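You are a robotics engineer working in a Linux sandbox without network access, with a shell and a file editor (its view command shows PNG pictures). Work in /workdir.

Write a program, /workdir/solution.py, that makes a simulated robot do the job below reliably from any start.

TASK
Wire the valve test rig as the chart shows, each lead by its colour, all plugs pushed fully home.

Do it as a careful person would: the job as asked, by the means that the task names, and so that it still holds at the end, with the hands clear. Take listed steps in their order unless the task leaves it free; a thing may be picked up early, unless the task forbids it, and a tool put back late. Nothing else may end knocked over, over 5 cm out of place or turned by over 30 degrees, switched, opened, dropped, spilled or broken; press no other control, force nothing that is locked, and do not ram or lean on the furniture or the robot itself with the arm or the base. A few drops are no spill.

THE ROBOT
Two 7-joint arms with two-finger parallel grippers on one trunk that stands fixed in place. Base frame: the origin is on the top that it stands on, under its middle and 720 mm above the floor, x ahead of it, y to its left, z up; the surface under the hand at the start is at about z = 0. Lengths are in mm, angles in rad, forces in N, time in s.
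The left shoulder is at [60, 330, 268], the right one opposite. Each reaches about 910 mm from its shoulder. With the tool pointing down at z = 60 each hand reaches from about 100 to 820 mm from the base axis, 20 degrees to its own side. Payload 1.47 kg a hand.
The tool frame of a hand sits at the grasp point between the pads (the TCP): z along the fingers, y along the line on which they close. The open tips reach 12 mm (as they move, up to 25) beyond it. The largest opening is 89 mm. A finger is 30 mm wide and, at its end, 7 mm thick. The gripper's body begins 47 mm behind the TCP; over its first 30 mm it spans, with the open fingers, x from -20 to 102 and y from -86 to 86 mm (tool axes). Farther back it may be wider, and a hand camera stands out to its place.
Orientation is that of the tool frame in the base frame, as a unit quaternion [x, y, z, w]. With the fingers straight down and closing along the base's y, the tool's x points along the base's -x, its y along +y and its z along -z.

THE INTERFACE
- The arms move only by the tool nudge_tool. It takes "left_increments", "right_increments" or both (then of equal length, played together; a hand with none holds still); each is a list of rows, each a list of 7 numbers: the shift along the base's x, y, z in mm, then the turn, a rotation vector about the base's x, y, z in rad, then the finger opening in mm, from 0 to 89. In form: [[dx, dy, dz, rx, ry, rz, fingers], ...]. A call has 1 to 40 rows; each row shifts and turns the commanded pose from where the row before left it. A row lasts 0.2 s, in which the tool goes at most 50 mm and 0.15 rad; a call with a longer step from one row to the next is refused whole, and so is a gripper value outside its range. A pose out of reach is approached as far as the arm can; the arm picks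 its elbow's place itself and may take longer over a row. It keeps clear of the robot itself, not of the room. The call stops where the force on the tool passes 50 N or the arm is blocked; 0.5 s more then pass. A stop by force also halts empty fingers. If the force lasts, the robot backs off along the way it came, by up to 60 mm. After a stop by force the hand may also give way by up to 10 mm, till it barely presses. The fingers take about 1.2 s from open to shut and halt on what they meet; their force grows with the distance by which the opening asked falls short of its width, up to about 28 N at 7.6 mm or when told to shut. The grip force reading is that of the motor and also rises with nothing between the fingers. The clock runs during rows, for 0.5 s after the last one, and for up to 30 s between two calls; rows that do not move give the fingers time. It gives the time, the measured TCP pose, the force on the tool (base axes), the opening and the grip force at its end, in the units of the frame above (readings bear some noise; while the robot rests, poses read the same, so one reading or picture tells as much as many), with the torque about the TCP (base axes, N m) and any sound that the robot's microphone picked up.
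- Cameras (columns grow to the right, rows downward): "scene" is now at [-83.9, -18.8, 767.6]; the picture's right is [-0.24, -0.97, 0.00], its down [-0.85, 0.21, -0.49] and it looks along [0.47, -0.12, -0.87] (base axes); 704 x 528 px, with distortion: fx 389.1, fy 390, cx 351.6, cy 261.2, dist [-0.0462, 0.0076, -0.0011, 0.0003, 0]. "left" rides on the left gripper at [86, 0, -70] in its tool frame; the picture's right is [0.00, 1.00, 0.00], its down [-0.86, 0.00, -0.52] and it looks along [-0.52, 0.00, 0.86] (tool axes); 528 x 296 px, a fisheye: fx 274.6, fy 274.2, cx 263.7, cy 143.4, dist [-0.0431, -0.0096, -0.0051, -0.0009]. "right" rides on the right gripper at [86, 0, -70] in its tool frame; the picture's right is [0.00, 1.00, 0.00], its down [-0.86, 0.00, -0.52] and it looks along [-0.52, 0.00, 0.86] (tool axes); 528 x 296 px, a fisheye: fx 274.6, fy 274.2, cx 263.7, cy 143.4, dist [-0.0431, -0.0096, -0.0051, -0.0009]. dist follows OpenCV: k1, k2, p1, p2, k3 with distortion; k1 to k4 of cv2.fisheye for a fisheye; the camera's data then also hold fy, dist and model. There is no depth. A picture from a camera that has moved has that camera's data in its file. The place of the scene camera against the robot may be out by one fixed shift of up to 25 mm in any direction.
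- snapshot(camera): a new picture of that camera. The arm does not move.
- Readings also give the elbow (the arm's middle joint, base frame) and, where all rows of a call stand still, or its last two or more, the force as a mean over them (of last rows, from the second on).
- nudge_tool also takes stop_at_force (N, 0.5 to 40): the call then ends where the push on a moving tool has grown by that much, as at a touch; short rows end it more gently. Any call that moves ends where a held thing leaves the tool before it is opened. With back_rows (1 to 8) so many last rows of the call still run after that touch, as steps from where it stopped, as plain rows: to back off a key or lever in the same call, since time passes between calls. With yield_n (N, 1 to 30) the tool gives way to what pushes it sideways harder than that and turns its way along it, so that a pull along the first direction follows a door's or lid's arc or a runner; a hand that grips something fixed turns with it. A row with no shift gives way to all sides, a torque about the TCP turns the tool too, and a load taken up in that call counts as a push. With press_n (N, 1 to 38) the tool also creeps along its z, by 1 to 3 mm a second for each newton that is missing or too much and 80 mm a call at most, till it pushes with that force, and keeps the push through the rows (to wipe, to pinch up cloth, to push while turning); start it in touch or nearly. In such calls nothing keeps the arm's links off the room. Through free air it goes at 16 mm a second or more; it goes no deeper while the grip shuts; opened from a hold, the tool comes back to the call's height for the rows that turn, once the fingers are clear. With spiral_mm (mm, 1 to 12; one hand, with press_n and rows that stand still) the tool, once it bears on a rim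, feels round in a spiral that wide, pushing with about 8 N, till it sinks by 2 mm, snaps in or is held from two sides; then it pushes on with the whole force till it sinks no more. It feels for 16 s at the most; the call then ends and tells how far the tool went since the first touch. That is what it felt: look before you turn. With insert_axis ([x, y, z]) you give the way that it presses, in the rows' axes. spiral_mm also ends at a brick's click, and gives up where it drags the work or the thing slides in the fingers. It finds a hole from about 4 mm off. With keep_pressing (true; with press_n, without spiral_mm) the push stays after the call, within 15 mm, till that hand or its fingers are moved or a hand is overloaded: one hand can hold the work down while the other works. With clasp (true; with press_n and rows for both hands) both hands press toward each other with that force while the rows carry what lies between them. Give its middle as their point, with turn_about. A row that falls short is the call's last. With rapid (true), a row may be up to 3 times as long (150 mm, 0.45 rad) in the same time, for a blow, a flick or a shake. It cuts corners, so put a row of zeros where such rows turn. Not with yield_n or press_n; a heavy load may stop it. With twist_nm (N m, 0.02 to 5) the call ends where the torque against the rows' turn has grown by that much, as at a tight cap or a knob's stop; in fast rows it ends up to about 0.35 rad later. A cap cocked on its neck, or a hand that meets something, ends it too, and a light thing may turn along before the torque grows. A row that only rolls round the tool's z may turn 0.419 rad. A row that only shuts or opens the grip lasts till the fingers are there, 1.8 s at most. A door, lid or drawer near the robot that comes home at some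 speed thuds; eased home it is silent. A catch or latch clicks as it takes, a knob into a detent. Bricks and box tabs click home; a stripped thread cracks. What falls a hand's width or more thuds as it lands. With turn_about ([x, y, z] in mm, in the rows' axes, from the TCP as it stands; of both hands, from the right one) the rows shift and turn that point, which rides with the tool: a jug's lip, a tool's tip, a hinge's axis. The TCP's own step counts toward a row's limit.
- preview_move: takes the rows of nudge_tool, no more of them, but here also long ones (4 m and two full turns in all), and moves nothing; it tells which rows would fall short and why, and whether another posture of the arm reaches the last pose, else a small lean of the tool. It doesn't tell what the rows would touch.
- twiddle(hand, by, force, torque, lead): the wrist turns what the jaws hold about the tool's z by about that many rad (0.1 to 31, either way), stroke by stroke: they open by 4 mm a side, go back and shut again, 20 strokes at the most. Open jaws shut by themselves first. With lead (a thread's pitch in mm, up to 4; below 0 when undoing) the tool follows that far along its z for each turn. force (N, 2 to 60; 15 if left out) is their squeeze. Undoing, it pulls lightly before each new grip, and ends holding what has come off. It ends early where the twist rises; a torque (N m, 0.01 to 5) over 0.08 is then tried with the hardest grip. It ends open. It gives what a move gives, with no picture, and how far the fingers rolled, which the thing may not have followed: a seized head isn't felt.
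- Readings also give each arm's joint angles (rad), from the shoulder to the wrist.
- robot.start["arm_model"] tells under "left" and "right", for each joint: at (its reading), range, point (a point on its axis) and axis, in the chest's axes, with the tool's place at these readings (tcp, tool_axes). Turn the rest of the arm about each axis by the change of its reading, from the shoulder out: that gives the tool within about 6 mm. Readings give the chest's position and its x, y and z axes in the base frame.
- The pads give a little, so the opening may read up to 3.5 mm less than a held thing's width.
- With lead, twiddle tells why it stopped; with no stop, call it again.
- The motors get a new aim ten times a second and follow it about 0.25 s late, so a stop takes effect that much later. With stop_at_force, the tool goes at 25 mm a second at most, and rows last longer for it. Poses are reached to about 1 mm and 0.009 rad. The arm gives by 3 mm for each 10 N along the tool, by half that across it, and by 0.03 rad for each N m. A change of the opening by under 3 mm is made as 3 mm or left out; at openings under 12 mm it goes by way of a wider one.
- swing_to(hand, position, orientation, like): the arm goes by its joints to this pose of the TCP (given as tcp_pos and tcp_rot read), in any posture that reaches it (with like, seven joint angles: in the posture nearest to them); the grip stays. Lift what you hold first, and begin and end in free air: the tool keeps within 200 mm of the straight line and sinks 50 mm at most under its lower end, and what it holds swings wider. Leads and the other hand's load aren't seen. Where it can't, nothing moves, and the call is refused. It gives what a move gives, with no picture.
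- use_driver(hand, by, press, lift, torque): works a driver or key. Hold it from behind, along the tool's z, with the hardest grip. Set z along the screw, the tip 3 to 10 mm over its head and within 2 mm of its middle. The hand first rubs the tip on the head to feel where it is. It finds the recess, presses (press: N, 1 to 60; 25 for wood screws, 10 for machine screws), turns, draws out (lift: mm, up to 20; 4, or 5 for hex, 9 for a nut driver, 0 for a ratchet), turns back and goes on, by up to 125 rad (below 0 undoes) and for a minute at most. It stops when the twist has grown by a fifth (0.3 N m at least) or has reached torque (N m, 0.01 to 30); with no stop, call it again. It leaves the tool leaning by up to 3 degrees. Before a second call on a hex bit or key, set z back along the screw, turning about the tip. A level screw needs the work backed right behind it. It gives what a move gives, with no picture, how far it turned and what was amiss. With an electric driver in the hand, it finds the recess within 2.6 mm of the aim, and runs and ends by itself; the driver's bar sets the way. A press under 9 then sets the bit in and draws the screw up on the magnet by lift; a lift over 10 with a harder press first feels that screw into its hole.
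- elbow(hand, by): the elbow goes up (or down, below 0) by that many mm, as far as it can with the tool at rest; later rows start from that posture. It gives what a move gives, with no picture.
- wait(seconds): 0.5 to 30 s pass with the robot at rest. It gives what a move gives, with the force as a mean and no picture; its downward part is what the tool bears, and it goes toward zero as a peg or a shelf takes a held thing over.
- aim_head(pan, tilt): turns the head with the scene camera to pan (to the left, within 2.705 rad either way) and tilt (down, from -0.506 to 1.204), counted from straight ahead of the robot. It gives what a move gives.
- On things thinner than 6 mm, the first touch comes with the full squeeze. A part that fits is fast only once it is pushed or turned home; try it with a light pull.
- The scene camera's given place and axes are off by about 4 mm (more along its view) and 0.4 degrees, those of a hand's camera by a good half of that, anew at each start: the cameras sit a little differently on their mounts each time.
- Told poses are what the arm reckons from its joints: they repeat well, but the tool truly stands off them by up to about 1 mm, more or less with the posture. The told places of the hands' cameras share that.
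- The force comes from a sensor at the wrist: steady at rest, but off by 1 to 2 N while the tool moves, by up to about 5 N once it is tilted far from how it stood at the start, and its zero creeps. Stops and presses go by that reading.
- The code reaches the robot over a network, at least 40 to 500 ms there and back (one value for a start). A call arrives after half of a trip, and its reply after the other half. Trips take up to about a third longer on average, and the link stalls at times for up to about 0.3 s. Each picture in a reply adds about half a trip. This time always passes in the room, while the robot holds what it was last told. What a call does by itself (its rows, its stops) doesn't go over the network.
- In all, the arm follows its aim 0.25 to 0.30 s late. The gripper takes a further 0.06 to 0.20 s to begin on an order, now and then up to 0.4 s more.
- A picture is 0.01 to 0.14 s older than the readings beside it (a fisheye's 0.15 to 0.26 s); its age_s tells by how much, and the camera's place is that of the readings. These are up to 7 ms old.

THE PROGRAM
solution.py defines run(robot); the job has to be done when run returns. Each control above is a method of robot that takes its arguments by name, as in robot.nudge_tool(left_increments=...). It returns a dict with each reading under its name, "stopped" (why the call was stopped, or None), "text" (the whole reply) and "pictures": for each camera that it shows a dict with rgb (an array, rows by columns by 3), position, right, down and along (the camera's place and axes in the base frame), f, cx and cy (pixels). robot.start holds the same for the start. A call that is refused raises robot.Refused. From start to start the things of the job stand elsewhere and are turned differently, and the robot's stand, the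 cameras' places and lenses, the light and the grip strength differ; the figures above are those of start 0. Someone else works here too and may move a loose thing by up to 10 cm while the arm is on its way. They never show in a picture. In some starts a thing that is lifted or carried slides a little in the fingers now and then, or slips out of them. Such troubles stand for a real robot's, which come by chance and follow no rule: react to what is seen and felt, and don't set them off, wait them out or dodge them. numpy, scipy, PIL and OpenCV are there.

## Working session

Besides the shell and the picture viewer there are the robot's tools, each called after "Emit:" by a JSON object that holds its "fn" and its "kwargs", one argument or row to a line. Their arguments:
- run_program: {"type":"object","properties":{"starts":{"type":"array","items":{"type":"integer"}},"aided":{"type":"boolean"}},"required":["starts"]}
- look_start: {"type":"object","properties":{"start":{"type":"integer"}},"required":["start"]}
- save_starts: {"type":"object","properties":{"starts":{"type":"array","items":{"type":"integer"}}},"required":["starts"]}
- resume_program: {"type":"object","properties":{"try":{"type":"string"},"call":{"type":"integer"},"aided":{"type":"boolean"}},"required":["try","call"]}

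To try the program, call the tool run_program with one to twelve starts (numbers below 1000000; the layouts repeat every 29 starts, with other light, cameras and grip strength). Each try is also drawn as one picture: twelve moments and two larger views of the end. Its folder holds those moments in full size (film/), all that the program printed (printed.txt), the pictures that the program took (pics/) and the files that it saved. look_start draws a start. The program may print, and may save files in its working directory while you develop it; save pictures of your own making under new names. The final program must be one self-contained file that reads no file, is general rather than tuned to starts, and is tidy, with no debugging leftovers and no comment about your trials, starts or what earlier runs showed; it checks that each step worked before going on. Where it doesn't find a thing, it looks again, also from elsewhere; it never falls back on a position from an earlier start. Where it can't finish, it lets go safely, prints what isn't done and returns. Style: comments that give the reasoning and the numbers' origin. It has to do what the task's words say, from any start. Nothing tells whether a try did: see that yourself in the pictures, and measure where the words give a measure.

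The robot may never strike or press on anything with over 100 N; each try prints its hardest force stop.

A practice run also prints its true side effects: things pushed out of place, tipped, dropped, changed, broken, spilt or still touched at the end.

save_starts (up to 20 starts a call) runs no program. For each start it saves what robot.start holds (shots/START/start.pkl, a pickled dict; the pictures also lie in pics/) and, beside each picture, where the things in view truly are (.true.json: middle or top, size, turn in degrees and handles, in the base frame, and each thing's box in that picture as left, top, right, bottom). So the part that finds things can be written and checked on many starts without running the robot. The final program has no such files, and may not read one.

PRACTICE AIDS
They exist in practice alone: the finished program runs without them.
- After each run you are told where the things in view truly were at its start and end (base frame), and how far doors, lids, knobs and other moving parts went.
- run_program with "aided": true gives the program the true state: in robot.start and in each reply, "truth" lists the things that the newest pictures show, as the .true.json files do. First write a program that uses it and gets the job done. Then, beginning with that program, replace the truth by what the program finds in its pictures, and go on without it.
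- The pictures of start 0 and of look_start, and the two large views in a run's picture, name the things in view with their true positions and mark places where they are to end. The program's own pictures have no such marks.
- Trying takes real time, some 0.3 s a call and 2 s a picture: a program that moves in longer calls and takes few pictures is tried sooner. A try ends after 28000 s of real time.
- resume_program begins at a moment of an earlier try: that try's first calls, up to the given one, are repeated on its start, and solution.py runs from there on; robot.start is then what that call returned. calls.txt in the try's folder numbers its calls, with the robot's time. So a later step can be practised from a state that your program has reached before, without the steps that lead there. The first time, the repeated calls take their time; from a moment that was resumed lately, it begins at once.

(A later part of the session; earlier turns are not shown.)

```bash
cd /workdir && cat src/a_base.py src/b_cam.py src/c_rig.py
```

```text
from contextlib import suppress
from functools import cached_property, lru_cache
from itertools import islice, permutations, product

import cv2
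import numpy as np
from scipy import ndimage, optimize, sparse
from scipy.sparse import csgraph
from scipy.spatial.distance import cdist
from scipy.spatial.transform import Rotation

HANDS = ("left", "right")
SIDE = {"left": 1.0, "right": -1.0}
X, Y, Z = np.eye(3)


def vec(*values):
    return np.array(values, float)


def unit(v):
    return v / np.linalg.norm(v, axis=-1, keepdims=True)


def wrap(angle):
    return (angle + np.pi) % (2 * np.pi) - np.pi


def turn(axis, angle):
    """Rotation matrix about a unit axis; a stack of them for an array of angles."""
    return Rotation.from_rotvec(np.multiply.outer(angle, axis)).as_matrix()


def heading(yaw):
    return vec(np.cos(yaw), np.sin(yaw), 0.0)


def box_distance(points, boxes):
    """Distance to the nearest of several boxes, each given by its low and high corner."""
    gaps = (points[..., k, None] - np.clip(points[..., k, None], *boxes[:, :, k].T) for k in range(3))
    return np.sqrt(sum(gap ** 2 for gap in gaps).min(-1))


def behind_boxes(points, eye, boxes):
    """Whether any box stands between the eye and each point."""
    share = (boxes - points[:, None, None]) / (eye - points + 1e-9)[:, None, None]
    return (np.maximum(share.min(2).max(2), 0) < np.minimum(share.max(2).min(2), 1)).any(1)


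def segment_distance(points, a, b):
    along = np.clip(((points - a) * (b - a)).sum(-1) / (((b - a) ** 2).sum(-1) + 1e-9), 0, 1)
    return np.linalg.norm(points - a - along[..., None] * (b - a), axis=-1)


def tool_axes(yaw, tilt, roll=0.0):
    """Tool frame for a plug that points along yaw: the fingers close across it and lean
    forward by tilt, the camera is behind it, and roll leans the hand about the plug."""
    return turn(Z, yaw) @ turn(X, roll) @ turn(Y, -tilt) @ np.diag([-1.0, 1.0, -1.0])


# ---------------------------------------------------------------------------- kinematics

# Link offsets with all joints at zero, read off robot.start["arm_model"]. The joints turn
# about z, y, z, y, z, y, z; on the left arm the z joints count the other way.
UPPER_ARM = vec(52.5, 0.0, 293.0)
FOREARM = vec(-77.5, 0.0, 342.5)
WRIST_TO_TCP = vec(-76.0, 0.0, 246.9)
JOINT_LOW = vec(-3.054, -2.024, -3.054, -0.052, -3.054, -1.658, -3.054)
JOINT_HIGH = vec(3.054, 2.059, 3.054, 3.159, 3.054, 3.106, 3.054)


def shoulder(hand):
    return vec(60.0, 330.0 * SIDE[hand], 268.0)


def forward(hand, joints):
    """Elbow, wrist, TCP and tool axes for rows of seven joint angles."""
    q = np.atleast_2d(joints) * np.where(np.arange(7) % 2, 1.0, -SIDE[hand])
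    frame = turn(Z, q[:, 0]) @ turn(Y, q[:, 1]) @ turn(Z, q[:, 2])
    elbow = shoulder(hand) + frame @ UPPER_ARM
    frame = frame @ turn(Y, q[:, 3])
    wrist = elbow + frame @ FOREARM
    frame = frame @ turn(Z, q[:, 4]) @ turn(Y, q[:, 5])
    return elbow, wrist, wrist + frame @ WRIST_TO_TCP, frame @ turn(Z, q[:, 6] + np.pi)


def postures(hand, tcp, axes, step=0.05):
    """All postures that reach a pose, sampled over the last joint. That joint fixes the wrist
    point, the wrist's distance fixes the elbow's bend, and the arm then swivels about the
    shoulder-wrist line until the axes of joints 5 and 6 are square."""
    sign = -SIDE[hand]
    q7 = np.arange(-2.95, 2.951, step)
    frame6 = axes @ turn(Z, -np.pi - sign * q7)
    line = tcp - frame6 @ WRIST_TO_TCP - shoulder(hand)
    a, b = np.linalg.norm(UPPER_ARM), np.linalg.norm(FOREARM)
    cos_bend = ((line ** 2).sum(1) - a * a - b * b) / (2 * a * b)
    q4 = (np.arccos(np.clip(cos_bend, -1, 1)) + np.arctan2(UPPER_ARM[0], UPPER_ARM[2])
          - np.arctan2(FOREARM[0], FOREARM[2]))
    bend = turn(Y, q4)
    along, local = unit(line), unit(UPPER_ARM + bend @ FOREARM)
    normal = np.cross(local, Y)
    axis5, axis6 = bend[:, :, 2], frame6[:, :, 1]
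    lengthwise = (axis6 * along).sum(1)
    e1 = unit(axis6 - lengthwise[:, None] * along)
    cos_swivel = (-(axis5 * local).sum(1) * lengthwise
                  / ((axis5 * normal).sum(1) * (axis6 * e1).sum(1)))
    solvable = (abs(cos_bend) < 1) & (abs(cos_swivel) < 1)
    sin_swivel = np.sqrt(np.clip(1 - cos_swivel ** 2, 0, 1))
    found = []
    for way in (1, -1):
        n = cos_swivel[:, None] * e1 + way * sin_swivel[:, None] * np.cross(along, e1)
        frame3 = (np.stack([along, np.cross(n, along), n], 2)
                  @ np.stack([local, np.broadcast_to(Y, local.shape), normal], 1))
        rest = (frame3 @ bend).transpose(0, 2, 1) @ frame6
        for lean in (1, -1):
            q = np.stack([sign * np.arctan2(lean * frame3[:, 1, 2], lean * frame3[:, 0, 2]),
                          lean * np.arccos(np.clip(frame3[:, 2, 2], -1, 1)),
                          sign * np.arctan2(lean * frame3[:, 2, 1], -lean * frame3[:, 2, 0]),
                          q4,
                          sign * np.arctan2(-rest[:, 0, 1], rest[:, 1, 1]),
                          np.arctan2(-rest[:, 2, 0], rest[:, 2, 2]),
                          q7], 1)
            found.append(q[solvable & ((q > JOINT_LOW + 0.04) & (q < JOINT_HIGH - 0.04)).all(1)])
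    return np.concatenate(found)


# ------------------------------------------------------------------------------- pictures

def sample(image, pixels):
    """Bilinear values of an image at an array of (column, row) pairs."""
    flat = pixels.reshape(-1, 2).astype(np.float32)
    grid = np.resize(flat, (len(flat) // 1024 + 1, 1024, 2))      # remap limits both sides
    values = cv2.remap(image, grid, None, cv2.INTER_LINEAR, borderMode=cv2.BORDER_REPLICATE)
    return values.reshape((-1,) + image.shape[2:])[:len(flat)].reshape(
        pixels.shape[:-1] + image.shape[2:])


def ramp(value, none, full):
    return np.clip((value - none) / (full - none), 0, 1)


def grid(*ranges):
    """All combinations of the ranges' values, one to a row."""
    return np.stack(np.meshgrid(*ranges, indexing="ij"), -1).reshape(-1, len(ranges)).astype(float)


def climb(score, start, steps, rounds=4):
    """Local maximum of a vectorised score, by ever finer grids of five values to an axis."""
    best, offsets = np.array(start, float), grid(*[np.arange(-2, 3)] * len(steps)) * steps
    for _ in range(rounds):
        values = score(best + offsets)
        best, offsets = best + offsets[values.argmax()], offsets / 2
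    return best, values.max()


class View:
    """A picture with its camera. mount is a shift that corrects the camera's told place, in
    its own axes; hand is (TCP, tool axes, opening) if it rides on a gripper."""

    def __init__(self, picture, mount=(0, 0, 0), hand=None):
        self.picture, self.hand = picture, hand
        self.axes = np.array([picture["right"], picture["down"], picture["along"]], float).T
        self.position = picture["position"] + self.axes @ mount

    def project(self, points):
        x, y, z = np.moveaxis((points - self.position) @ self.axes, -1, 0)
        lens, k = self.picture, self.picture["dist"]
        r = np.maximum(np.hypot(x, y), 1e-9)
        angle = np.minimum(np.arctan2(r, z), 1.25)
        if lens["model"] == "fisheye":
            t = angle * angle
            scale = angle * (1 + t * (k[0] + t * (k[1] + t * (k[2] + t * k[3])))) / r
        else:
            t = np.tan(angle) ** 2
            scale = np.sqrt(t) * (1 + t * (k[0] + t * k[1])) / r
        return np.stack([lens["cx"] + lens["f"] * x * scale,
                         lens["cy"] + lens["fy"] * y * scale], -1)

    def pixel_size(self, points):
        return np.linalg.norm(points - self.position, axis=-1) / self.picture["f"]

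    @cached_property
    def clear(self):
        """1 where the picture shows the room: inside its edge and not behind the own fingers."""
        rows, columns = np.shape(self.picture["rgb"])[:2]
        mask = np.zeros((rows, columns), np.uint8)
        mask[1:-1, 1:-1] = 1
        if self.hand is not None:
            # The fisheye's image circle ends at 0.96 of its focal length.
            v, u = np.mgrid[:rows, :columns]
            mask[np.hypot(u - self.picture["cx"], v - self.picture["cy"])
                 > 0.94 * self.picture["f"]] = 0
            tcp, axes, opening = self.hand
            tip = finger_tip(opening)
            for side in (1, -1):
                # Fingertip, finger and knuckle: reach outward, and ends behind the tip.
                for wide, near, far in ((8.5, -0.5, 20), (14.5, 13, 50), (33, 48, 62), (52, 60, 85)):
                    corners = grid((-15.5, 0, 15.5), (-0.3, wide), (tip - near, tip - far))
                    corners = (corners + Y * opening / 2) * (1, side, 1)
                    outline = np.round(self.project(tcp + corners @ axes.T)).astype(np.int32)
                    cv2.fillConvexPoly(mask, cv2.convexHull(outline), 0)
        return mask.astype(np.float32)

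    @cached_property
    def paint(self):
        """How much each pixel has of each lead's colour, and of the bare mat. Colours are log
        ratios to the green mat, which cancels light and cast: red/green is +1.5 on red, -0.6 on
        teal and +0.33 on anything grey, blue/green is -1.3 on yellow. Each ramp passes one half
        where the lead covers half a pixel."""
        rgb = cv2.GaussianBlur(np.asarray(self.picture["rgb"], np.float32), (0, 0), 0.7) + 4
        r, g, b = np.moveaxis(rgb, -1, 0)
        green = (g > 1.18 * r) & (g > 1.08 * b) & (g > 30)
        if green.sum() < 200:
            green = g > 0
        u, v = (np.log(c / g) - np.median(np.log(c / g)[green]) for c in (r, b))
        mat = ramp(np.hypot(u, v), 0.16, 0.08)
        # The mat's brightness nearby tells a black lead from a shadow.
        light = ((cv2.GaussianBlur(g * mat, (0, 0), 9) + 0.01 * np.median(g[green]))
                 / (cv2.GaussianBlur(mat, (0, 0), 9) + 0.01))
        bright, grey = g / light, np.minimum(ramp(u, 0.62, 0.42), ramp(v, -0.15, -0.03))
        maps = {"red": np.minimum(ramp(u, 0.42, 0.86), ramp(v, -0.6, -0.3)),
                "teal": np.minimum(ramp(u, -0.1, -0.38), ramp(v, -0.08, 0.04)),
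                "yellow": ramp(bright * (1 - np.exp(v)), 0.2, 0.75) * ramp(u, 0.1, 0.3),
                "black": np.minimum.reduce([ramp(bright, 0.88, 0.52), ramp(u, 0.0, 0.13), grey]),
                "metal": np.minimum.reduce([ramp(bright, 0.6, 0.85), ramp(u, 0.05, 0.17), grey]),
                "mat": mat}
        if self.hand is not None:       # from close by, a black plug has a stripe of highlight
            stripe = np.minimum(ndimage.grey_closing(maps["black"], (1, 17)), ramp(u, 0.05, 0.17))
            maps["black"] = np.maximum(maps["black"], stripe * grey)
        # A cable seen from afar is too thin to reach its full colour; a black one is known by
        # being dark and away from the others.
        cyan = (b - r) / light
        cables = {"red cable": np.minimum(ramp(u, 0.42, 0.62), ramp(v, -0.3, -0.15)),
                  "teal cable": ramp(cyan - np.median(cyan[green]), 0.06, 0.16) * ramp(u, 0, -0.1),
                  "yellow cable": ramp(v, -0.2, -0.45) * ramp(u, 0.1, 0.25)}
        coloured = ndimage.maximum_filter(np.maximum.reduce(list(cables.values())), 5)
        maps.update(cables, **{"black cable": ramp(bright, 0.88, 0.7) * ramp(coloured, 0.8, 0.4)})
        return {name: (shade * self.clear).astype(np.float32) for name, shade in maps.items()}

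    def shade(self, colour, points):
        return sample(self.paint[colour], self.project(points))

    def shows(self, points):
        return sample(self.clear, self.project(points)) > 0.5


def finger_tip(opening):
    """How far the fingertips stand beyond the TCP: they swing on links 55 mm long."""
    return np.sqrt(55.0 ** 2 - (opening / 2 - 9.0) ** 2) - 30.0


def calibrate_mount(views):
    """The correction of a hand camera's place that fits the outline of its own open fingers.
    The brightest of several pictures gives the dark fingers a light ground all round."""
    tcp, axes, opening = views[-1].hand
    picture, half = views[-1].picture, opening / 2
    bright = np.max([np.asarray(view.picture["rgb"], np.float32)[..., 1] for view in views], 0)
    # Straight edges of a finger in the tool frame: from, to, outward, number of points.
    edges = (((15, half + 2, 10.8), (15, half + 5.5, 10.8), Z, 6),
             ((15, half + 7.15, 10), (15, half + 7.15, -1), Y, 10),
             ((15, half + 8.1, -8), (15, half + 8.1, -21), Y, 10),
             ((11, half, 11.47), (-11, half, 11.47), Z, 14),
             ((-14.95, half, 6), (-14.95, half, -15), -X, 14))
    points, outward, along = np.moveaxis(np.array(
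        [np.array([point, out, unit(np.subtract(b, a))]) * (1, side, 1) @ axes.T
         for side in (1, -1) for a, b, out, count in edges for point in np.linspace(a, b, count)]),
        1, 0)
    points = points + tcp
    told = View(picture)
    pixels = told.project(points)
    normal = unit(told.project(points + 0.1 * along) - pixels)[:, ::-1] * (1, -1)
    normal *= np.sign((normal * (told.project(points + 0.1 * outward) - pixels)).sum(1))[:, None]

    # Coarse: the shift in the picture and along the view with dark inside and light outside.
    shifts, logs, best = grid(np.arange(-20, 21), np.arange(-20, 21)), np.log(bright + 15), -np.inf
    for depth in np.arange(-9, 9.1, 1.5):
        at = View(picture, depth * Z).project(points) + shifts[:, None]
        inside = sample(logs, at - 2 * normal)
        fit = (np.minimum(sample(logs, at + 2 * normal) - inside, 0.7) - inside).mean(1)
        if fit.max() > best:
            best, pixels = fit.max(), at[fit.argmax()]
            mount = np.r_[-0.4 * shifts[fit.argmax()], depth]     # 0.4 mm to a pixel

    # Fine: each edge to a fraction of a pixel, weighed against the told place's accuracy.
    across = np.arange(-4, 4.01, 0.25)
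    for _ in range(3):
        profile = sample(bright, pixels[:, None] + across[:, None] * normal[:, None])
        dark, light = profile[:, :5].mean(1), profile[:, -5:].mean(1)
        share = np.clip((profile - dark[:, None]) / np.maximum(light - dark, 1)[:, None], -0.1, 1.1)
        edge = pixels + (4.125 - 0.25 * share.sum(1))[:, None] * normal

        def misfit(guess):
            off = ((View(picture, guess).project(points) - edge) * normal).sum(1)
            return np.r_[off * (light - dark > 25) / 0.5, guess / 3]

        mount = optimize.least_squares(misfit, mount, loss="soft_l1").x
        pixels = View(picture, mount).project(points)
    return mount


# ------------------------------------------------------------------------------- the rig

# Sockets as (place along the rig from the controller's middle, to the left; lead colour).
SOCKETS = {
    "LIGHT POWER": (315.0, "teal"), "VALVE A DRIVE": (227.5, "black"),
    "VALVE A HEAT": (182.5, "red"), "HEAT A": (112.5, "red"), "LIGHT": (67.5, "teal"),
    "DRIVE A": (22.5, "black"), "HEAT B": (-22.5, "red"), "DRIVE B": (-67.5, "black"),
    "TRIGGER": (-112.5, "yellow"), "VALVE B HEAT": (-182.5, "red"),
    "VALVE B DRIVE": (-227.5, "black"), "CAMERA TRIGGER": (-315.0, "yellow"),
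}
# The chart: controller socket, and the unit's port that its lead goes to.
CHART = (("DRIVE A", "VALVE A DRIVE"), ("DRIVE B", "VALVE B DRIVE"), ("HEAT A", "VALVE A HEAT"),
         ("HEAT B", "VALVE B HEAT"), ("LIGHT", "LIGHT POWER"), ("TRIGGER", "CAMERA TRIGGER"))
SOCKET_HEIGHT, DISC_RADIUS = 40.0, 11.0

# Fixed things as boxes (low corner, high corner) in the rig's frame.
FIXTURES = np.array([
    [[-13, -385, 0], [110, 385, 2]],         # base plate, lower than it is: it may be touched
    [[0, 280, 0], [60, 350, 88]],            # light
    [[0, 158, 0], [60, 252, 122]],           # valve A
    [[22, 168, 0], [50, 240, 190]],          # its syringe and knob
    [[0, -137, 0], [100, 137, 103]],         # controller
    [[0, -252, 0], [60, -158, 122]],         # valve B
    [[22, -242, 0], [50, -170, 190]],        # its syringe and knob
    [[0, -350, 0], [60, -280, 130]],         # camera
    [[110, -215, 0], [300, 215, 500]],       # chart
    [[290, -900, 0], [900, 900, 2000]],      # wall behind
    [[-900, -900, 0], [900, -595, 2000]],    # wall on the right
    [[-300, 640, 0], [300, 1200, 60]],       # work on the next bench
    [[-60, 740, 0], [300, 1200, 400]],       # its chart
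], float)
# The scene camera's mast in the base frame: foot, bracket and post.
MAST = np.array([[[-55, -52, 0], [52, 52, 85]], [[-130, -30, 80], [76, 30, 120]],
                 [[-130, -25, 120], [5, 25, 900]]], float)


class Rig:
    """The rig's frame: origin on the table under the middle of the controller's face,
    x into the sockets."""

    def __init__(self, x, y, yaw=0.0):
        self.origin, self.yaw, self.axes = vec(x, y, 0.0), yaw, turn(Z, yaw)
        self.inward = self.axes[:, 0]
        self.boxes = FIXTURES       # the seated plugs join these

    def to_base(self, points):
        return self.origin + np.asarray(points, float) @ self.axes.T

    def from_base(self, points):
        return (points - self.origin) @ self.axes

    def socket(self, name):
        return self.to_base([0.0, SOCKETS[name][0], SOCKET_HEIGHT])

    def gap(self, points):
        """Distance from points to the nearest fixed thing."""
        return np.minimum(box_distance(self.from_base(points), self.boxes), box_distance(points, MAST))

    def in_sight(self, view, points):
        """False where a fixed thing stands before a point."""
        return ~(behind_boxes(points, view.position, MAST[:2])
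                 | behind_boxes(self.from_base(points), self.from_base(view.position), self.boxes))


def disc_contrast(view, places, edge):
    """For rows of (x, y, z, yaw) of the rig: the summed contrast of the eight coloured socket
    discs, between rings that run edge mm inside and outside their rims."""
    angle = np.arange(12) * np.pi / 6
    ring = np.multiply.outer([DISC_RADIUS - edge, DISC_RADIUS + edge],
                             [np.cos(angle), np.sin(angle)]).transpose(1, 0, 2)
    x, y, z, yaw = places.T[:, :, None, None]
    total = 0
    for offset, colour in SOCKETS.values():
        if colour != "black":
            along = offset + ring[0]
            points = np.stack([x - along * np.sin(yaw), y + along * np.cos(yaw),
                               z + SOCKET_HEIGHT + ring[1]], -1)
            shade = view.shade(colour, points).mean(-1)
            total = total + shade[:, 0] - shade[:, 1]
    return total


def find_rig(views, near=None):
    """The rig that fits the socket discs in these views best, or None if few of them fit."""
    def fit(edge):
        return lambda places: sum(disc_contrast(view, np.insert(places, 2, 0, 1), edge)
                                  for view in views)

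    if near is None:
        places = grid(np.arange(300, 520, 5), np.arange(-340, 260, 5), [0])
    else:
        places = grid(*[np.arange(-45, 46, 3)] * 2, [0]) + np.r_[near.origin[:2], near.yaw]
    best, score = climb(fit(4), places[fit(4)(places).argmax()], (2, 2, 0.015), 2)
    if score < 1.8:
        return None
    return Rig(*climb(fit(1.5), best, (1, 1, 0.006))[0])


def scene_mount(picture, rig):
    """The shift of the scene camera's place that puts the socket discs where the rig is."""
    view = View(picture)

    def fit(edge):
        return lambda places: disc_contrast(view, np.insert(places, 3, rig.yaw, 1), edge)

    places = rig.origin + grid(*[np.arange(-36, 37, 4)] * 3)
    seen = climb(fit(2.5), places[fit(4)(places).argmax()], (2, 2, 2), 3)[0]
    return (rig.origin - seen) @ view.axes
```

```bash
cd /workdir && cat src/d_plug.py src/e_plan.py
```

```text
# ------------------------------------------------------------------------------ the plugs

# A plug is a black cone, a round body and a pin; its place is the middle of the body.
CONE, BODY = 10.0, 28.0
RADIUS = {"red": 7.0, "teal": 7.0, "yellow": 7.0, "black": 8.0}
PIN = {"red": 10.0, "teal": 14.0, "yellow": 14.0, "black": 30.0}
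CABLE_RADIUS = 3.0
OPEN, SHUT = 24.0, 0.0      # at OPEN the fingers fit between sockets 45 mm apart
CORNER = vec(15.0, 0.0, 24.9)       # the fingertips' rear corner, lowest when the hand leans
GRIP_BACK = 19.5                    # it goes this far behind the body's middle, which leaves
#                                     4 mm of the body before the fingers


def grip_pose(point, yaw, tilt, roll=0.0):
    """The hand's pose with the fingertips' lowest corner on the table at a point."""
    return np.r_[point * (1, 1, 0) - tool_axes(yaw, tilt, roll) @ CORNER, yaw, tilt, roll]


def fingertips(pose):
    return pose[:3] + tool_axes(*pose[3:]) @ CORNER


class Piece:
    """A round part of a lead that the fingers can take."""

    def __init__(self, colour, centre, axis, fit=1.0):
        self.colour, self.centre, self.axis, self.fit = colour, centre, axis, fit
        self.yaw = np.arctan2(axis[1], axis[0])


class Plug(Piece):
    @property
    def tail(self):
        """Where the cable begins."""
        return self.centre - (BODY / 2 + CONE) * self.axis

    def grip(self, yaw, tilt):
        """The pose that takes it, with the hand turned as nearly to yaw as may be."""
        return grip_pose(self.centre - GRIP_BACK * self.axis, yaw + wrap(self.yaw - yaw), tilt)

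    def opening(self, grip):
        return OPEN

    def fills(self, opening):
        return abs(opening - 2 * RADIUS[self.colour]) < 1.5

    def find_again(self, view, reach):
        """The same plug in a close view, or None."""
        shifts = np.arange(-reach, reach + 1, 3)
        near = [seen for seen in find_plugs(view, self.colour, self.centre + grid(shifts, shifts, [0]))
                if seen.axis @ self.axis > 0.8]
        return max(near, default=None,
                   key=lambda seen: seen.fit - np.linalg.norm(seen.centre - self.centre) / 100)

    def covered(self, view, along, aside):
        """How many points of a grid round the plug a close view shows some lead on."""
        points = self.centre * (1, 1, 0) + grid(along, aside, [CABLE_RADIUS]) @ turn(Z, self.yaw).T
        return (np.max([view.shade(colour, points) for colour in RADIUS], 0) > 0.6).sum()

    def pinned(self, view):
        """Whether a lead lies across its front."""
        along, aside = np.arange(4, BODY / 2 + PIN[self.colour], 2), RADIUS[self.colour] + vec(3.5, 5.5)
        return all(self.covered(view, along, side * aside) > 1 for side in (1, -1))

    def landings(self, view):
        """Where the fingers have room to come down, as the distance ahead of the grip and their
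        opening: open beside the plug, or nearly shut beyond its pin."""
        beside = np.arange(RADIUS[self.colour] + 3.5, 18, 2)
        places = [(ahead, OPEN, beside) for ahead in (0, 12, 24, 36)]
        places.append((GRIP_BACK + BODY / 2 + PIN[self.colour] + 5, 4.0, np.arange(1, 10, 2)))
        return [(ahead, opening) for ahead, opening, aside in places[:1 if self.pinned(view) else None]
                if self.covered(view, ahead + np.arange(-19, 4, 2), np.r_[-aside, aside]) <= 4]


class Stretch(Piece):
    """As much of a cable as the fingers are wide."""

    def grip(self, yaw, tilt):
        """The pose that takes it. An upright hand has its fingertips' whole edge at the cable, and
        must turn along it. A leaning hand pinches with their corners, and may stand askew."""
        if tilt < 0.3:
            yaw += wrap(2 * (self.yaw - yaw)) / 2
        return grip_pose(self.centre - 1.6 / np.tan(tilt) * heading(yaw), yaw, tilt)

    def opening(self, grip):
        return 17 + 12 * abs(np.sin(grip[3] - self.yaw))

    def fills(self, opening):
        return 1.5 < opening < 12       # the pads give round something so thin; two may come along

    def find_again(self, view, reach):
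        """The same cable in a close view, or None: its colour in a line, and none beside it."""
        def placed(aside, twist):
            across = np.cross(Z, self.axis)
            return self.centre + np.multiply.outer(aside, across), turn(Z, twist) @ self.axis

        def fit(places):
            centre, axis = placed(*places.T)
            line = centre[:, None] + np.arange(-12, 13, 4)[:, None] * axis[:, None]
            shade = [view.shade(self.colour, line + aside * np.cross(Z, axis)[:, None]).mean(1)
                     for aside in (-5.5, -1.8, 1.8, 5.5)]
            return np.dot([-0.4, 0.5, 0.5, -0.4], shade) - abs(places[:, 0]) / 150

        places = grid(np.arange(-reach, reach + 1), np.arange(-0.5, 0.51, 0.1))
        best, score = climb(fit, places[fit(places).argmax()], (0.4, 0.04), 2)
        return Stretch(self.colour, *placed(*best)) if score > 0.35 else None


class Body(Stretch):
    """A plug's body, pinched like a cable in order to move it. The fingers turn it straight."""

    def __init__(self, plug):
        super().__init__(plug.colour, plug.centre - 6 * plug.axis, plug.axis)
        self.plug = plug

    def opening(self, grip):
        return 22 + 28 * abs(np.sin(grip[3] - self.yaw))

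    def fills(self, opening):
        return 11 < opening < 22

    def find_again(self, view, reach):
        plug = self.plug.find_again(view, reach)
        return plug and Body(plug)


def plug_fit(view, colour, centre, axis, edge):
    """How well plugs with these rows of middles and axes fit a view: about 1 where the colour
    fills the body's outline to edge mm from its rim and ends there, with the cable behind."""
    r, half = RADIUS[colour], BODY / 2
    sight = unit(centre - view.position)
    across = np.cross(axis, sight)
    sine = np.maximum(np.linalg.norm(across, axis=-1, keepdims=True), 0.3)
    across, slant = across / sine, (axis * sight).sum(-1, keepdims=True) / sine

    def shade(along, aside, paint=colour):
        """Mean of a paint over points along the axis, on a line that runs aside of it."""
        along = np.broadcast_to(along, (len(centre), np.shape(along)[-1]))
        return view.shade(paint, (centre + aside * across)[:, None]
                          + along[..., None] * axis[:, None]).mean(1)

    def bulge(aside):
        """Seen at a slant, the body's upper side lies this much farther along the axis."""
        return slant * np.sqrt(r * r - aside * aside)

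    span, shoulder_line = np.linspace(-1, 1, 5) * (half - edge / sine), r - 1.3
    inside = np.array([shade(span + bulge(t), t) for t in (edge - r, 0, r - edge)])
    beside = np.mean([shade([-11, -4, 4, 11], t) for t in (-r - edge, r + edge)], 0)
    beyond = np.mean([shade(vec(-1, 1) * (half + abs(bulge(t)) + edge / sine), t)
                      for t in (-shoulder_line, shoulder_line)], 0)
    fit = (inside.mean(0) + inside.min(0)) / 2 - 0.8 * beside - 0.4 * beyond
    rear, front = (way * (half + np.maximum(way * bulge(0), 0)) for way in (-1, 1))
    cone = np.mean([shade(rear - vec(3, 6), t, "black") - shade(front + vec(3, 6), t, "black")
                    for t in (-2.5, 0, 2.5)], 0)
    cable = shade(-vec(28, 32, 36), 0, colour + " cable")
    pin = half + PIN[colour] * vec(0.35, 0.6, 0.85)
    pin = shade(pin, 0, "metal") - shade(-pin, 0, "metal")
    return 0.7 * fit + 0.1 * (cone + cable + pin)


def find_plugs(view, colour, spots):
    """The plugs of a colour that lie on the table at any of these spots, 3 mm apart."""
    def fit(edge):
        def score(places):
            x, y, yaw = places.T
            return plug_fit(view, colour, np.c_[x, y, 0 * x + RADIUS[colour]],
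                            np.c_[np.cos(yaw), np.sin(yaw), 0 * x], edge)
        return score

    spots = spots * (1, 1, 0) + RADIUS[colour] * Z
    spots = spots[view.shade(colour, spots) > 0.5]
    yaws = np.arange(24) * np.pi / 12
    places = np.c_[np.repeat(spots[:, :2], len(yaws), 0), np.tile(yaws, len(spots))]
    scores = fit(2.6)(places) if len(places) else np.zeros(0)
    found = []
    while len(scores) and scores.max() > 0.3:
        place = places[scores.argmax()]
        scores[np.linalg.norm(places[:, :2] - place[:2], axis=1) < 13] = 0
        edge = np.clip(1.3 * view.pixel_size(np.r_[place[:2], 0]), 1.0, 2.6)
        (x, y, yaw), score = max((climb(fit(edge), place + flip * Z, (1.2, 1.2, 0.1))
                                  for flip in (0, np.pi)), key=lambda result: result[1])
        found.append(Plug(colour, vec(x, y, RADIUS[colour]), heading(yaw), score))
    # A plug has some mat round it, and two fits to the same patch of the picture are one plug.
    kept = []
    for plug in sorted(found, key=lambda plug: -plug.fit):
        sight = unit(plug.centre - view.position)
        ring = plug.centre + 24 * turn(Z, yaws) @ X
        if plug.fit > 0.42 and view.shade("mat", ring).mean() > 0.15 and not any(
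                segment_distance(*[np.cross(point - other.centre, sight) for point in
                                   (plug.centre, other.tail, other.centre + 20 * other.axis)]) < 11
                for other in kept):
            kept.append(plug)
    return kept


# -------------------------------------------------------------------- clearance and paths

# A pose is (x, y, z, yaw, tilt, roll) of the TCP. Along a route yaw is not wrapped, so that it
# also tells which way round the hand turns.

# The shut hand as balls in the tool frame: x, y, z, radius, and how far each moves along y
# for a millimetre of opening.
HAND_BALLS = np.array(
    [[x, y * side, z, r, spread * side] for side in (1, -1) for x, y, z, r, spread in (
        (8, 0, 17, 8, 0.5), (-8, 0, 17, 8, 0.5), (8, 6, -5, 9, 0.5), (-8, 6, -5, 9, 0.5),  # fingers
        (15, 7, 24.9, 0, 0.5), (-15, 7, 24.9, 0, 0.5),                                     # their corners
        (0, 10, -26, 18, 0.5), (0, 39, -50, 19.5, 0.25), (0, 15, -55, 20, 0),              # links
        (0, 33, -80, 22, 0), (0, 16, -115, 38, 0), (-43, 12, -94, 16, 0))]                 # body
    + [[88, 0, -72, 24, 0], [50, 0, -85, 24, 0], [0, 0, -165, 48, 0]])           # camera, flange
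ARM_RADII = vec(60, 60, 80, 62, 62, 60, 60, 75, 70, 55, 52, 66, 30, 34)
MOTOR_ROOM = vec(122, 164)  # the robot keeps its wrist and its flange this far from a shoulder's motor
COLUMN_RADIUS = 60.0
# The robot itself stops the gripper's axis and the camera this far from a column.
GUARDED, GUARD_ROOM = np.array([[0, 0, -60], [88, 0, -72]]), vec(78, 40)


def moved(pose, shift):
    return pose + np.r_[shift, 0, 0, 0]


def column_gap(points, hands=HANDS):
    return np.min([segment_distance(points, shoulder(hand) * (1, 1, 0), shoulder(hand))
                   for hand in hands], 0) - COLUMN_RADIUS


def hand_gap(rig, pose, opening=OPEN):
    """Least distance from the hand to the fixtures, the mast and the arms' columns."""
    axes = tool_axes(*pose[3:])
    balls = pose[:3] + (HAND_BALLS[:, :3] + HAND_BALLS[:, 4:] * opening * Y) @ axes.T
    return min((np.minimum(rig.gap(balls), column_gap(balls)) - HAND_BALLS[:, 3]).min(),
               (column_gap(pose[:3] + GUARDED @ axes.T) - GUARD_ROOM).min())


def arm_balls(hand, joints):
    """The middles of ARM_RADII's balls, from the shoulder to the fingertips. Shoulder, elbow
    and forearm bulge along their joints' axes."""
    elbow, wrist, tcp, axes = forward(hand, joints)
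    hinge = turn(Z, -SIDE[hand] * np.atleast_2d(joints)[:, 0]) @ Y * -SIDE[hand]
    across, near = unit(np.cross(elbow - shoulder(hand), wrist - elbow)), (2 * elbow + wrist) / 3
    on_hand = [tcp + axes @ point for point in (-247 * Z, -160 * Z, -60 * Z, vec(88, 0, -72), 5 * Z)]
    return np.stack([shoulder(hand) + 110 * hinge, shoulder(hand) - 60 * hinge,
                     (shoulder(hand) + elbow) / 2, elbow + 80 * across, elbow - 80 * across,
                     near + 55 * across, near - 55 * across, (elbow + 2 * wrist) / 3, wrist]
                    + on_hand, 1)


def arm_gap(rig, hand, joints, other):
    """Least distance from an arm's links to the room, to its own shoulder and to the other arm,
    which stands at the joint angles other."""
    other_hand = HANDS[hand == HANDS[0]]
    balls, others = arm_balls(hand, joints), arm_balls(other_hand, other)[0]
    links = balls[:, 2:10]
    room = np.minimum.reduce([rig.gap(links), links[..., 2] - 40, column_gap(links, [other_hand])])
    apart = (cdist(balls.reshape(-1, 3), others) - ARM_RADII).min(1).reshape(balls.shape[:2])
    folded = [np.linalg.norm(balls[:, (8, 10)] - motor, axis=2) - MOTOR_ROOM
              for motor in (balls[:, :1], others[0])]
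    return np.hstack([room - ARM_RADII[2:10], apart - ARM_RADII, *folded]).min(1)


def joint_move_is_clear(rig, hand, a, b, other):
    """Whether the joints can go straight from a to b with the hand high above the leads."""
    joints = np.linspace(a, b, int(abs(b - a).max() / 0.1) + 2)
    balls = arm_balls(hand, joints)[:, 10:]
    room = np.minimum.reduce([rig.gap(balls), column_gap(balls) - 12, balls[..., 2] - 120])
    return (room - ARM_RADII[10:]).min() > 3 and arm_gap(rig, hand, joints, other).min() > 10


def steps(waypoints):
    """Poses along a route, close enough for a swing to keep to a straight line."""
    poses = [waypoints[0]]
    for a, b in zip(waypoints, waypoints[1:]):
        stride = 70 if min(a[2], b[2]) < 160 else 110
        count = int(max(np.linalg.norm((b - a)[:3]) / stride, abs(b - a)[3:].max() / 0.45)) + 1
        poses += list(np.linspace(a, b, count + 1)[1:])
    return poses


@lru_cache(4096)
def rate_postures(rig, hand, pose, other):
    """The usable postures for a pose, and their costs. Cheap is an upright elbow with room round
    it, no joint near its end and a wrist that is not straight."""
    options = postures(hand, vec(*pose[:3]), tool_axes(*pose[3:]))
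    options = options[(options[:, 3] < 3.06) & (abs(options[:, 5]) > 0.2)]
    margin = np.minimum(options - JOINT_LOW, JOINT_HIGH - options)
    margin[:, 3] *= 2           # the elbow works close to its end all over this table
    margin[:, 5] = np.minimum(margin[:, 5], abs(options[:, 5]))
    cost = (8 * (np.maximum(0.5 - margin, 0) ** 2).sum(1) + options ** 2 @ (0.1, 0, 0.1, 0, 0.05, 0, 0)
            + ((566 - forward(hand, options)[0][:, 2]) / 120) ** 2)
    options, cost = options[cost < 9], cost[cost < 9]
    gap = arm_gap(rig, hand, options, other) if len(options) else cost
    return options[gap > 10], (cost + 3 * np.maximum(1 - gap / 50, 0) ** 2)[gap > 10]


def plan_postures(rig, hand, poses, other, start=None, finish=None):
    """The cheapest chain of postures through closely spaced poses, with little joint travel, or
    None. It begins at the joint angles start, and ends where the joints can go straight on to
    finish, if these are given."""
    layers, links, total = [], [], 0.0
    for pose in poses:
        if start is not None and not layers:
            options, cost = start[None], np.zeros(1)
        else:
            options, cost = rate_postures(rig, hand, tuple(pose.round(3)), tuple(other))
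        if layers and len(options):
            # With the upper arm upright, joints 1 and 3 trade against each other so fast that
            # the sampled postures lie wider apart.
            limit = 1.5 if len(layers[-1]) == 1 and abs(layers[-1][0, 1]) < 0.25 else 0.75
            way = total + np.where(cdist(options, layers[-1], "chebyshev") < limit,
                                   3 * cdist(options, layers[-1], "sqeuclidean"), np.inf)
            cost = cost + way.min(1)
            links.append(way.argmin(1))
        if not np.isfinite(cost).any():
            return None
        total = cost
        layers.append(options)
    if finish is not None:
        total = total + 0.1 * ((layers[-1] - finish) ** 2).sum(1)
    for index in np.argsort(total)[:np.isfinite(total).sum():3][:12]:
        if finish is None or joint_move_is_clear(rig, hand, layers[-1][index], finish, other):
            chain = [layers[-1][index]]
            for options, link in zip(layers[-2::-1], links[::-1]):
                index = link[index]
                chain.append(options[index])
            return chain[::-1]
    return None
```

```bash
cd /workdir && cat src/f_leads.py src/g_arm.py src/z_debug.py
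```

```text
# ------------------------------------------------------------------------------ the leads

# The mat in the rig's frame, as a grid of spots 3 mm apart.
MAT_X, MAT_Y = np.arange(-435, 150, 3), np.arange(-588, 589, 3)
CABLE_SPAN = 305.0          # the tails lie this far apart with the cable still in waves


class End:
    """One end of a row of the chart: a socket, and the plug that belongs in it."""

    def __init__(self, name, at_port):
        self.name, self.at_port = name, at_port
        self.place, self.colour = SOCKETS[name]
        self.mate = None            # the other end of the lead
        self.plug = None            # where the plug was last seen
        self.loose = False          # the latest survey showed it on the table
        self.seated = False
        self.doubtful = False       # it was seated, but does not look so
        self.tugged = False         # a lead has snagged since it was seated
        self.usual_fit = None       # how well it showed in its socket at first
        self.awkward = False        # it could not be gripped where it lies
        self.tried = []             # the grips with which it was tackled

    @property
    def box(self):
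        """The room that the seated plug takes, in the rig's frame."""
        return vec(0, self.place, SOCKET_HEIGHT) + [[-BODY - CONE, -8, -8], [0, 8, 8]]


def seat_fit(rig, views, end):
    """How well some distant views show an end's plug in its socket."""
    centres = rig.socket(end.name) - np.outer(BODY / 2 + np.arange(-4, 5), rig.inward)
    axes = np.tile(rig.inward, (len(centres), 1))
    return np.mean([plug_fit(view, end.colour, centres, axes, 2.3) for view in views], 0).max()


def looks_home(rig, view, end):
    """Whether a close view from behind and above shows the rear of an end's plug within 3 mm of
    where it belongs. A coloured plug is marked there by its cone, a black one by its shoulders."""
    out, aside = grid(np.arange(-6, 16.1, 0.5), np.arange(-2, 3)).T
    rear = rig.socket(end.name) - np.outer(BODY + out, rig.inward) + np.outer(aside, rig.axes[:, 1])
    axes = [rig.inward, unit(np.cross(rig.inward, rear[0] - view.position))]

    def shade(paint, along, half_width):
        return view.shade(paint, rear[:, None] + grid(along, (-half_width, half_width)) @ axes).mean(1)

    if end.colour == "black":
        fit = shade("black", (-1.5, 0.5, 2.5), 6.5) - shade("black", (-6.5, -8.5, -10.5), 6.5)
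    else:
        fit = shade("black", np.arange(-7, 2, 2), 1.5) + (
            shade(end.colour, (7, 11, 15), 3) - shade("black", (6, 8, -13, -15), 1.5) - 1) / 2
    return fit.max() > 0.45 and out[fit.argmax()] <= 3


class Table:
    """What several views show on the mat: the loose plugs and the cables' courses."""

    def __init__(self, rig, views):
        self.rig, self.views = rig, views
        self.spots = rig.to_base(grid(MAT_X, MAT_Y, [CABLE_RADIUS]))
        self.covers, self.traces = {}, {}

    def index(self, points):
        """The numbers of the spots under some points."""
        x, y, _ = np.moveaxis(self.rig.from_base(points), -1, 0)
        return np.ravel_multi_index(np.round([(x - MAT_X[0]) / 3, (y - MAT_Y[0]) / 3]).astype(int),
                                    (len(MAT_X), len(MAT_Y)), mode="clip")

    def sees(self, view, plug):
        return view.shows(plug.centre) and self.rig.in_sight(view, plug.centre[None])[0]

    def plugs(self, colour):
        """The loose plugs of a colour, the surest first. A near view counts for more. A find is
        doubted where a later, close view shows the place, and on the rig's plate, where the
        sockets look much the same."""
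        found = []
        for count, view in enumerate(self.views, 1):
            for plug in find_plugs(view, colour, self.spots):
                if self.rig.gap(plug.centre) < RADIUS[colour] or any(
                        later.pixel_size(plug.centre) < 0.9 and self.sees(later, plug)
                        for later in self.views[count:]):
                    plug.fit -= 0.25
                if plug.fit > 0.3 and self.sees(view, plug):
                    found.append((plug.fit - view.pixel_size(plug.centre) / 15, plug))
        kept = []
        for _, plug in sorted(found, key=lambda entry: -entry[0]):
            if all(np.linalg.norm(plug.centre - other.centre) > (24 if plug.axis @ other.axis > 0.7
                                                                 else 15) for other in kept):
                kept.append(plug)
        return kept

    def cover(self, colour):
        """How surely a lead of this colour lies on each spot."""
        if colour not in self.covers:
            cover = self.covers[colour] = np.zeros(len(self.spots))
            for view in self.views:
                shade = view.shade(colour + " cable", self.spots)
                hits = np.flatnonzero(shade > np.maximum(cover, 0.1))
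                hits = hits[self.rig.in_sight(view, self.spots[hits])]
                cover[hits] = shade[hits]
        return self.covers[colour]

    def tolls(self, plug):
        """For each spot the cheapest way from a plug's tail, as its toll and the spot before.
        A step is nearly free along the plug's colour, and costs its length in mm elsewhere."""
        key = plug.colour, self.index(plug.tail)
        if key not in self.traces:
            toll = 0.03 + ramp(self.cover(plug.colour), 0.6, 0.1)
            index = np.arange(len(toll)).reshape(len(MAT_X), -1)
            a, b = (np.concatenate([part.ravel() for part in parts]) for parts in (
                (index[1:], index[:, 1:], index[1:, 1:], index[1:, :-1]),
                (index[:-1], index[:, :-1], index[:-1, :-1], index[:-1, 1:])))
            length = np.linalg.norm(self.spots[a] - self.spots[b], axis=1)
            graph = sparse.csr_matrix((length * (toll[a] + toll[b]) / 2, (a, b)), (len(toll),) * 2)
            self.traces[key] = csgraph.dijkstra(graph, False, key[1], return_predecessors=True)
        return self.traces[key]

    def course(self, plug, goal):
        """The cable's likeliest course from a plug's tail to a point."""
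        before, course = self.tolls(plug)[1], [self.index(goal)]
        while before[course[-1]] >= 0:
            course.append(before[course[-1]])
        return ndimage.gaussian_filter1d(self.spots[course[::-1]], 2, axis=0, mode="nearest")

    def room(self, plug, course):
        """For each spot the distance to anything but this plug and its cable."""
        def distance(marked):
            return 3 * ndimage.distance_transform_edt(~marked.reshape(len(MAT_X), -1)).ravel()

        own = np.zeros(len(self.spots), bool)
        own[self.index(course)] = True
        apart = np.minimum(distance(own), segment_distance(
            self.spots, plug.tail, plug.centre + 20 * plug.axis) - 6)
        return distance(np.any([(self.cover(colour) > 0.5) & (apart > (12 if colour == plug.colour else 6))
                                for colour in RADIUS], 0))


def match_plugs(table, ends):
    """Tells the loose plugs of one colour to its open ends: by the cables that join them, by
    where each end was last seen, and at first by nearness to the sockets. Where two leads touch,
    it helps that the plugs of one that has not been handled point away from each other."""
    wanted = [end for end in ends if not end.seated]
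    plugs = table.plugs(ends[0].colour)[:len(wanted) + 1]

    def doubt(choice):
        total, chosen = 0.0, {end: end.plug for end in ends}
        for end, plug in zip(wanted, choice):
            chosen[end] = plug
            if plug is None:
                total += 1.2
                continue
            total += np.linalg.norm(plug.centre - table.rig.socket(end.name)) / 600 - 3 * plug.fit
            if end.plug is not None and end.plug.fit > 0.5:
                total += min(np.linalg.norm(plug.centre - end.plug.centre) / 200, 1.0)
        for end in ends:
            a, b = chosen[end], chosen[end.mate]
            if end.at_port and a is not None and b is not None:
                total += min(table.tolls(a)[0][table.index(b.tail)] / 100, 1.2)
                total += 4.0 * (np.linalg.norm(a.tail - b.tail) > CABLE_SPAN + 45)
                if not (end.tried or end.mate.tried):
                    total -= 0.6 * (a.axis - b.axis) @ unit(a.centre - b.centre)
        return total

    choices = dict.fromkeys(permutations(plugs + [None] * len(wanted), len(wanted)))
    for end, plug in zip(wanted, min(choices, key=doubt)):
        end.loose = plug is not None
        if end.loose:
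            end.awkward &= end.plug is not None and np.linalg.norm(plug.centre - end.plug.centre) < 12
            end.plug = plug


# -------------------------------------------------------------------------------- an arm

class Setback(Exception):
    """A step did not work. The job goes on from a new look at the table."""


class NoRoom(Setback):
    """A plug cannot be handled where it lies."""


class Snag(Setback):
    """The lead in the hand pulls on something."""


class Arm:
    """An arm with its gripper and camera, and its latest readings."""

    def __init__(self, robot, hand):
        self.robot, self.hand, self.side = robot, hand, SIDE[hand]
        self.read(robot.start)
        self.mount = np.zeros(3)            # correction of the camera's place
        self.aim_error = np.zeros(3)        # how far off it found the sockets so far
        self.grip = 89.0                    # the opening asked
        self.home = self.joints             # where it rests while the other arm works
        self.trail = []                     # the postures that it swung from since it left home
        self.free_force = self.force        # the reading in the air over its latest grip
        self.taken_at = 0                   # the trail's length when it last gripped something

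    def read(self, reply):
        self.tcp, self.force, self.moment, self.joints = (
            vec(*reply[f"{self.hand}_{name}"]) for name in ("tcp_pos", "force", "moment", "joint angles"))
        self.axes = Rotation.from_quat(reply[self.hand + "_tcp_rot"]).as_matrix()
        self.opening, self.stopped = reply[self.hand + "_opening"], reply.get("stopped") or ""
        self.heard = str(reply.get("heard"))

    def bearing(self, point):
        x, y, _ = point - shoulder(self.hand)
        return np.arctan2(y, x)

    @property
    def pose(self):
        yaw, roll, tilt = Rotation.from_matrix(self.axes * (-1, 1, -1)).as_euler("ZXY")
        return np.r_[self.tcp, yaw, -tilt, roll]

    @property
    def loaded(self):
        """Whether the fingers were told to shut and something keeps them apart."""
        return self.grip == SHUT and self.opening > 1.5

    def nudge(self, shift=(0, 0, 0), spin=(0, 0, 0), step=25.0, still=0, **options):
        """Shifts and turns the commanded pose in rows of about step mm."""
        count = min(int(max(np.linalg.norm(shift) / step, np.linalg.norm(spin) / 0.12)) + 1, 36)
        row = (np.r_[shift, spin] / count).tolist()
        rows = [row + [self.grip]] * count + [[0.0] * 6 + [self.grip]] * still
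        self.read(self.robot.nudge_tool(**{self.hand + "_increments": rows}, **options))
        if self.stopped and not options:
            raise Setback(f"the {self.hand} arm was {self.stopped}")

    def spin_to(self, pose):
        return Rotation.from_matrix(tool_axes(*pose[3:]) @ self.axes.T).as_rotvec()

    def go(self, pose, **options):
        self.nudge(pose[:3] - self.tcp, self.spin_to(pose), **options)

    def set_grip(self, opening):
        if opening != self.grip:
            self.grip = opening
            self.nudge()

    def check_slack(self):
        """A lead that trails freely pulls with less than 2 N, and a plug may come out at 5 N."""
        if self.loaded and np.linalg.norm(self.force - self.free_force) > 3.5:
            raise Snag("the lead snagged")

    def swing(self, joints, wary=True):
        """Goes straight by its joints, in parts short enough for the robot to keep to them. With
        a lead it goes 25 mm at a time, since a taut one pulls harder by 1 N a millimetre."""
        parts = abs((joints - self.joints) * (1, 1, 1, 1, 1, 1, 0.6)).max() / 0.8
        if wary and self.loaded:
            parts = max(parts, np.linalg.norm(forward(self.hand, joints)[2] - self.tcp) / 25)
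        for part in np.linspace(self.joints, joints, int(parts) + 2)[1:]:
            tcp, axes = (rows[0] for rows in forward(self.hand, part)[2:])
            self.trail.append(self.joints)
            try:
                self.read(self.robot.swing_to(
                    hand=self.hand, position=tcp.tolist(), like=part.tolist(),
                    orientation=Rotation.from_matrix(axes).as_quat().tolist()))
            except self.robot.Refused:      # a straight move may pass nearer to the robot itself
                self.nudge(tcp - self.tcp, Rotation.from_matrix(axes @ self.axes.T).as_rotvec())
            if wary:
                self.check_slack()
            off = self.joints - part
            if abs(part[1]) < 0.25:         # with the upper arm upright, joints 1 and 3 are as one
                off[0] = off[2] = off[0] + off[2]
            if self.stopped or np.linalg.norm(self.tcp - tcp) > 15 or abs(off).max() > 0.7:
                raise Setback(f"the {self.hand} arm was held up")

    def retrace(self, length):
        """Goes back the way it came, till its trail is that short."""
        while len(self.trail) > length:
            before = self.trail[:-1]
            try:
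                self.swing(self.trail[-1], wary=False)
            finally:
                self.trail = before

    def view(self, picture):
        return View(picture, self.mount, (self.tcp, self.axes, self.opening))

    def look(self):
        """A picture from the hand, after a pause: it is older than the readings that place it."""
        self.nudge()
        return self.view(self.robot.snapshot(camera=self.hand)["pictures"][self.hand])


# ---- development only: a logging wrapper
import pickle as _pk, sys as _sys, traceback as _tb
np.set_printoptions(precision=1, suppress=True, linewidth=220)
_LOG = open('log.txt', 'w')
_print = print
def log(*a): _print(*a, file=_LOG, flush=True)
def print(*a): _print(*a); log('PRINT', *a)
class _Proxy:
    def __init__(s, robot):
        s._r, s.start, s.Refused, s.n, s.meta, s.last, s.job, s.states = robot, robot.start, robot.Refused, 0, [], robot.start, None, {}
    def __getattr__(s, name):
        def call(**kw):
            f = _sys._getframe(1); who = []
            while f and len(who) < 2:
                if isinstance(f.f_locals.get('self'), Job): who.append(f.f_code.co_name); s.job = f.f_locals['self']
                f = f.f_back
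            who = '<'.join(who); s.n += 1
            try: r = getattr(s._r, name)(**kw)
            except s.Refused as e:
                s.n -= 1; log(s.n, who, name, 'REFUSED', str(e)[:150], ','.join('%.2f' % v for v in kw.get('like', ()))); raise
            if name == 'snapshot':
                c = kw['camera']; p = r['pictures'][c]
                s.meta.append(dict(n=s.n, who=who, cam=c, pic={k: v for k, v in p.items() if k != 'rgb'}, truth=r.get('truth'),
                                   r={k: v for k, v in s.last.items() if k.startswith(c)}))
                log(s.n, who, 'snap', c); return r
            s.last = r
            h = kw.get('hand') or ('left' if 'left_increments' in kw else 'right')
            opts = ''.join(f' {k[:4]}' for k in kw if k in ('stop_at_force', 'spiral_mm'))
            rows = kw.get(h + '_increments'); cmd = np.sum(rows, 0)[:3] if rows else ''
            e = Rotation.from_matrix(Rotation.from_quat(r[h + '_tcp_rot']).as_matrix() * (-1, 1, -1)).as_euler('ZXY', degrees=True)
            q = vec(*r[h + '_joint angles']); o = HANDS[h == 'left']; gap = ''
            if s.job and s.job.rig: gap = 'gap %.0f q4 %.2f q7 %.2f' % (arm_gap(s.job.rig, h, q, vec(*r[o + '_joint angles']))[0], q[3], q[6]) + ' Q ' + ','.join('%.2f' % v for v in q)
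            log(s.n, f"t{r['time']:.0f}", who, h[0], name[:5] + opts, cmd, '->', np.array(r[h + '_tcp_pos']), e, 'F', np.array(r[h + '_force']),
                'M', np.round(100 * np.array(r[h + '_moment'])).astype(int), 'op', r[h + '_opening'], 'g', r[h + '_grasp_force'], gap, 'HEARD ' + str(r['heard']) if r.get('heard') else '', (r.get('stopped') or '')[:90])
            return r
        return call
def _state(job):
    return dict(rig=(*job.rig.origin[:2], job.rig.yaw), scene=job.scene_mount, left=job.arms[0].mount, right=job.arms[1].mount,
                aim=[a.aim_error.copy() for a in job.arms], home=[a.home.copy() for a in job.arms], ends=[{k: (list(v) if k == 'tried' else v if k != 'plug' or v is None else (v.colour, v.centre, v.axis, v.fit)) for k, v in vars(e).items() if k != 'mate'} for e in job.ends])
def _restore(job, st):
    job.rig, job.scene_mount = Rig(*st['rig']), st['scene']
    for a, e, q in zip(job.arms, st['aim'], st['home']): a.mount, a.aim_error, a.grip, a.home = st[a.hand], e.copy(), OPEN, q
    for e, d in zip(job.ends, st['ends']):
        vars(e).update(d); e.plug = d['plug'] and Plug(*d['plug'])
    job.rig.boxes = np.array([*FIXTURES, *(e.box for e in job.ends if e.seated)])
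_run, _survey, _prepare = run, Job.survey, Job.prepare
def _s(job, *a, **k):
    n = job.robot.n; job.robot.states[n] = _state(job)
    _survey(job, *a, **k)
    log('SURVEY', n, *[f"{e.name.replace('VALVE ', 'V').replace(' ', '')}:" + ('none' if not e.loose else '(%.0f,%.0f,%.0f|%.2f)' % (*job.rig.from_base(e.plug.centre)[:2], np.degrees(e.plug.yaw), e.plug.fit)) for e in job.to_do()])
def _wrap(name):
    inner = getattr(Job, name)
    def outer(job, end, arm, *a, **k):
        log('DO', job.robot.n, name, arm.hand, end.name, 'socket', job.rig.socket(end.name), 'aim', arm.aim_error, *[np.r_[job.rig.from_base(p[:3]), np.degrees(p[3:])] for p in a if isinstance(p, np.ndarray)], *['BODY' for p in a if isinstance(p, Body)]); return inner(job, end, arm, *a, **k)
    setattr(Job, name, outer)
for _n in ('connect', 'tow', 'press'): _wrap(_n)
def _p(job):
    if 'RESUME' in globals(): _restore(job, _pk.loads(RESUME))
    else: _prepare(job)
    log('RIG', job.rig.origin, np.degrees(job.rig.yaw), job.scene_mount, [a.mount for a in job.arms])
    job.robot.info = _state(job)
_lh = looks_home
def looks_home(rig, view, end):
    r = _lh(rig, view, end); log('INSPECT', end.name, r); return r
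Job.survey, Job.prepare = _s, _p
def run(robot):
    p = _Proxy(robot); p.info = None
    try: _run(p)
    except Exception: log(_tb.format_exc()); _print("CRASH", _tb.format_exc()[-150:])
    finally: _pk.dump(dict(meta=p.meta, info=p.info, states=p.states), open('meta.pkl', 'wb'))
```

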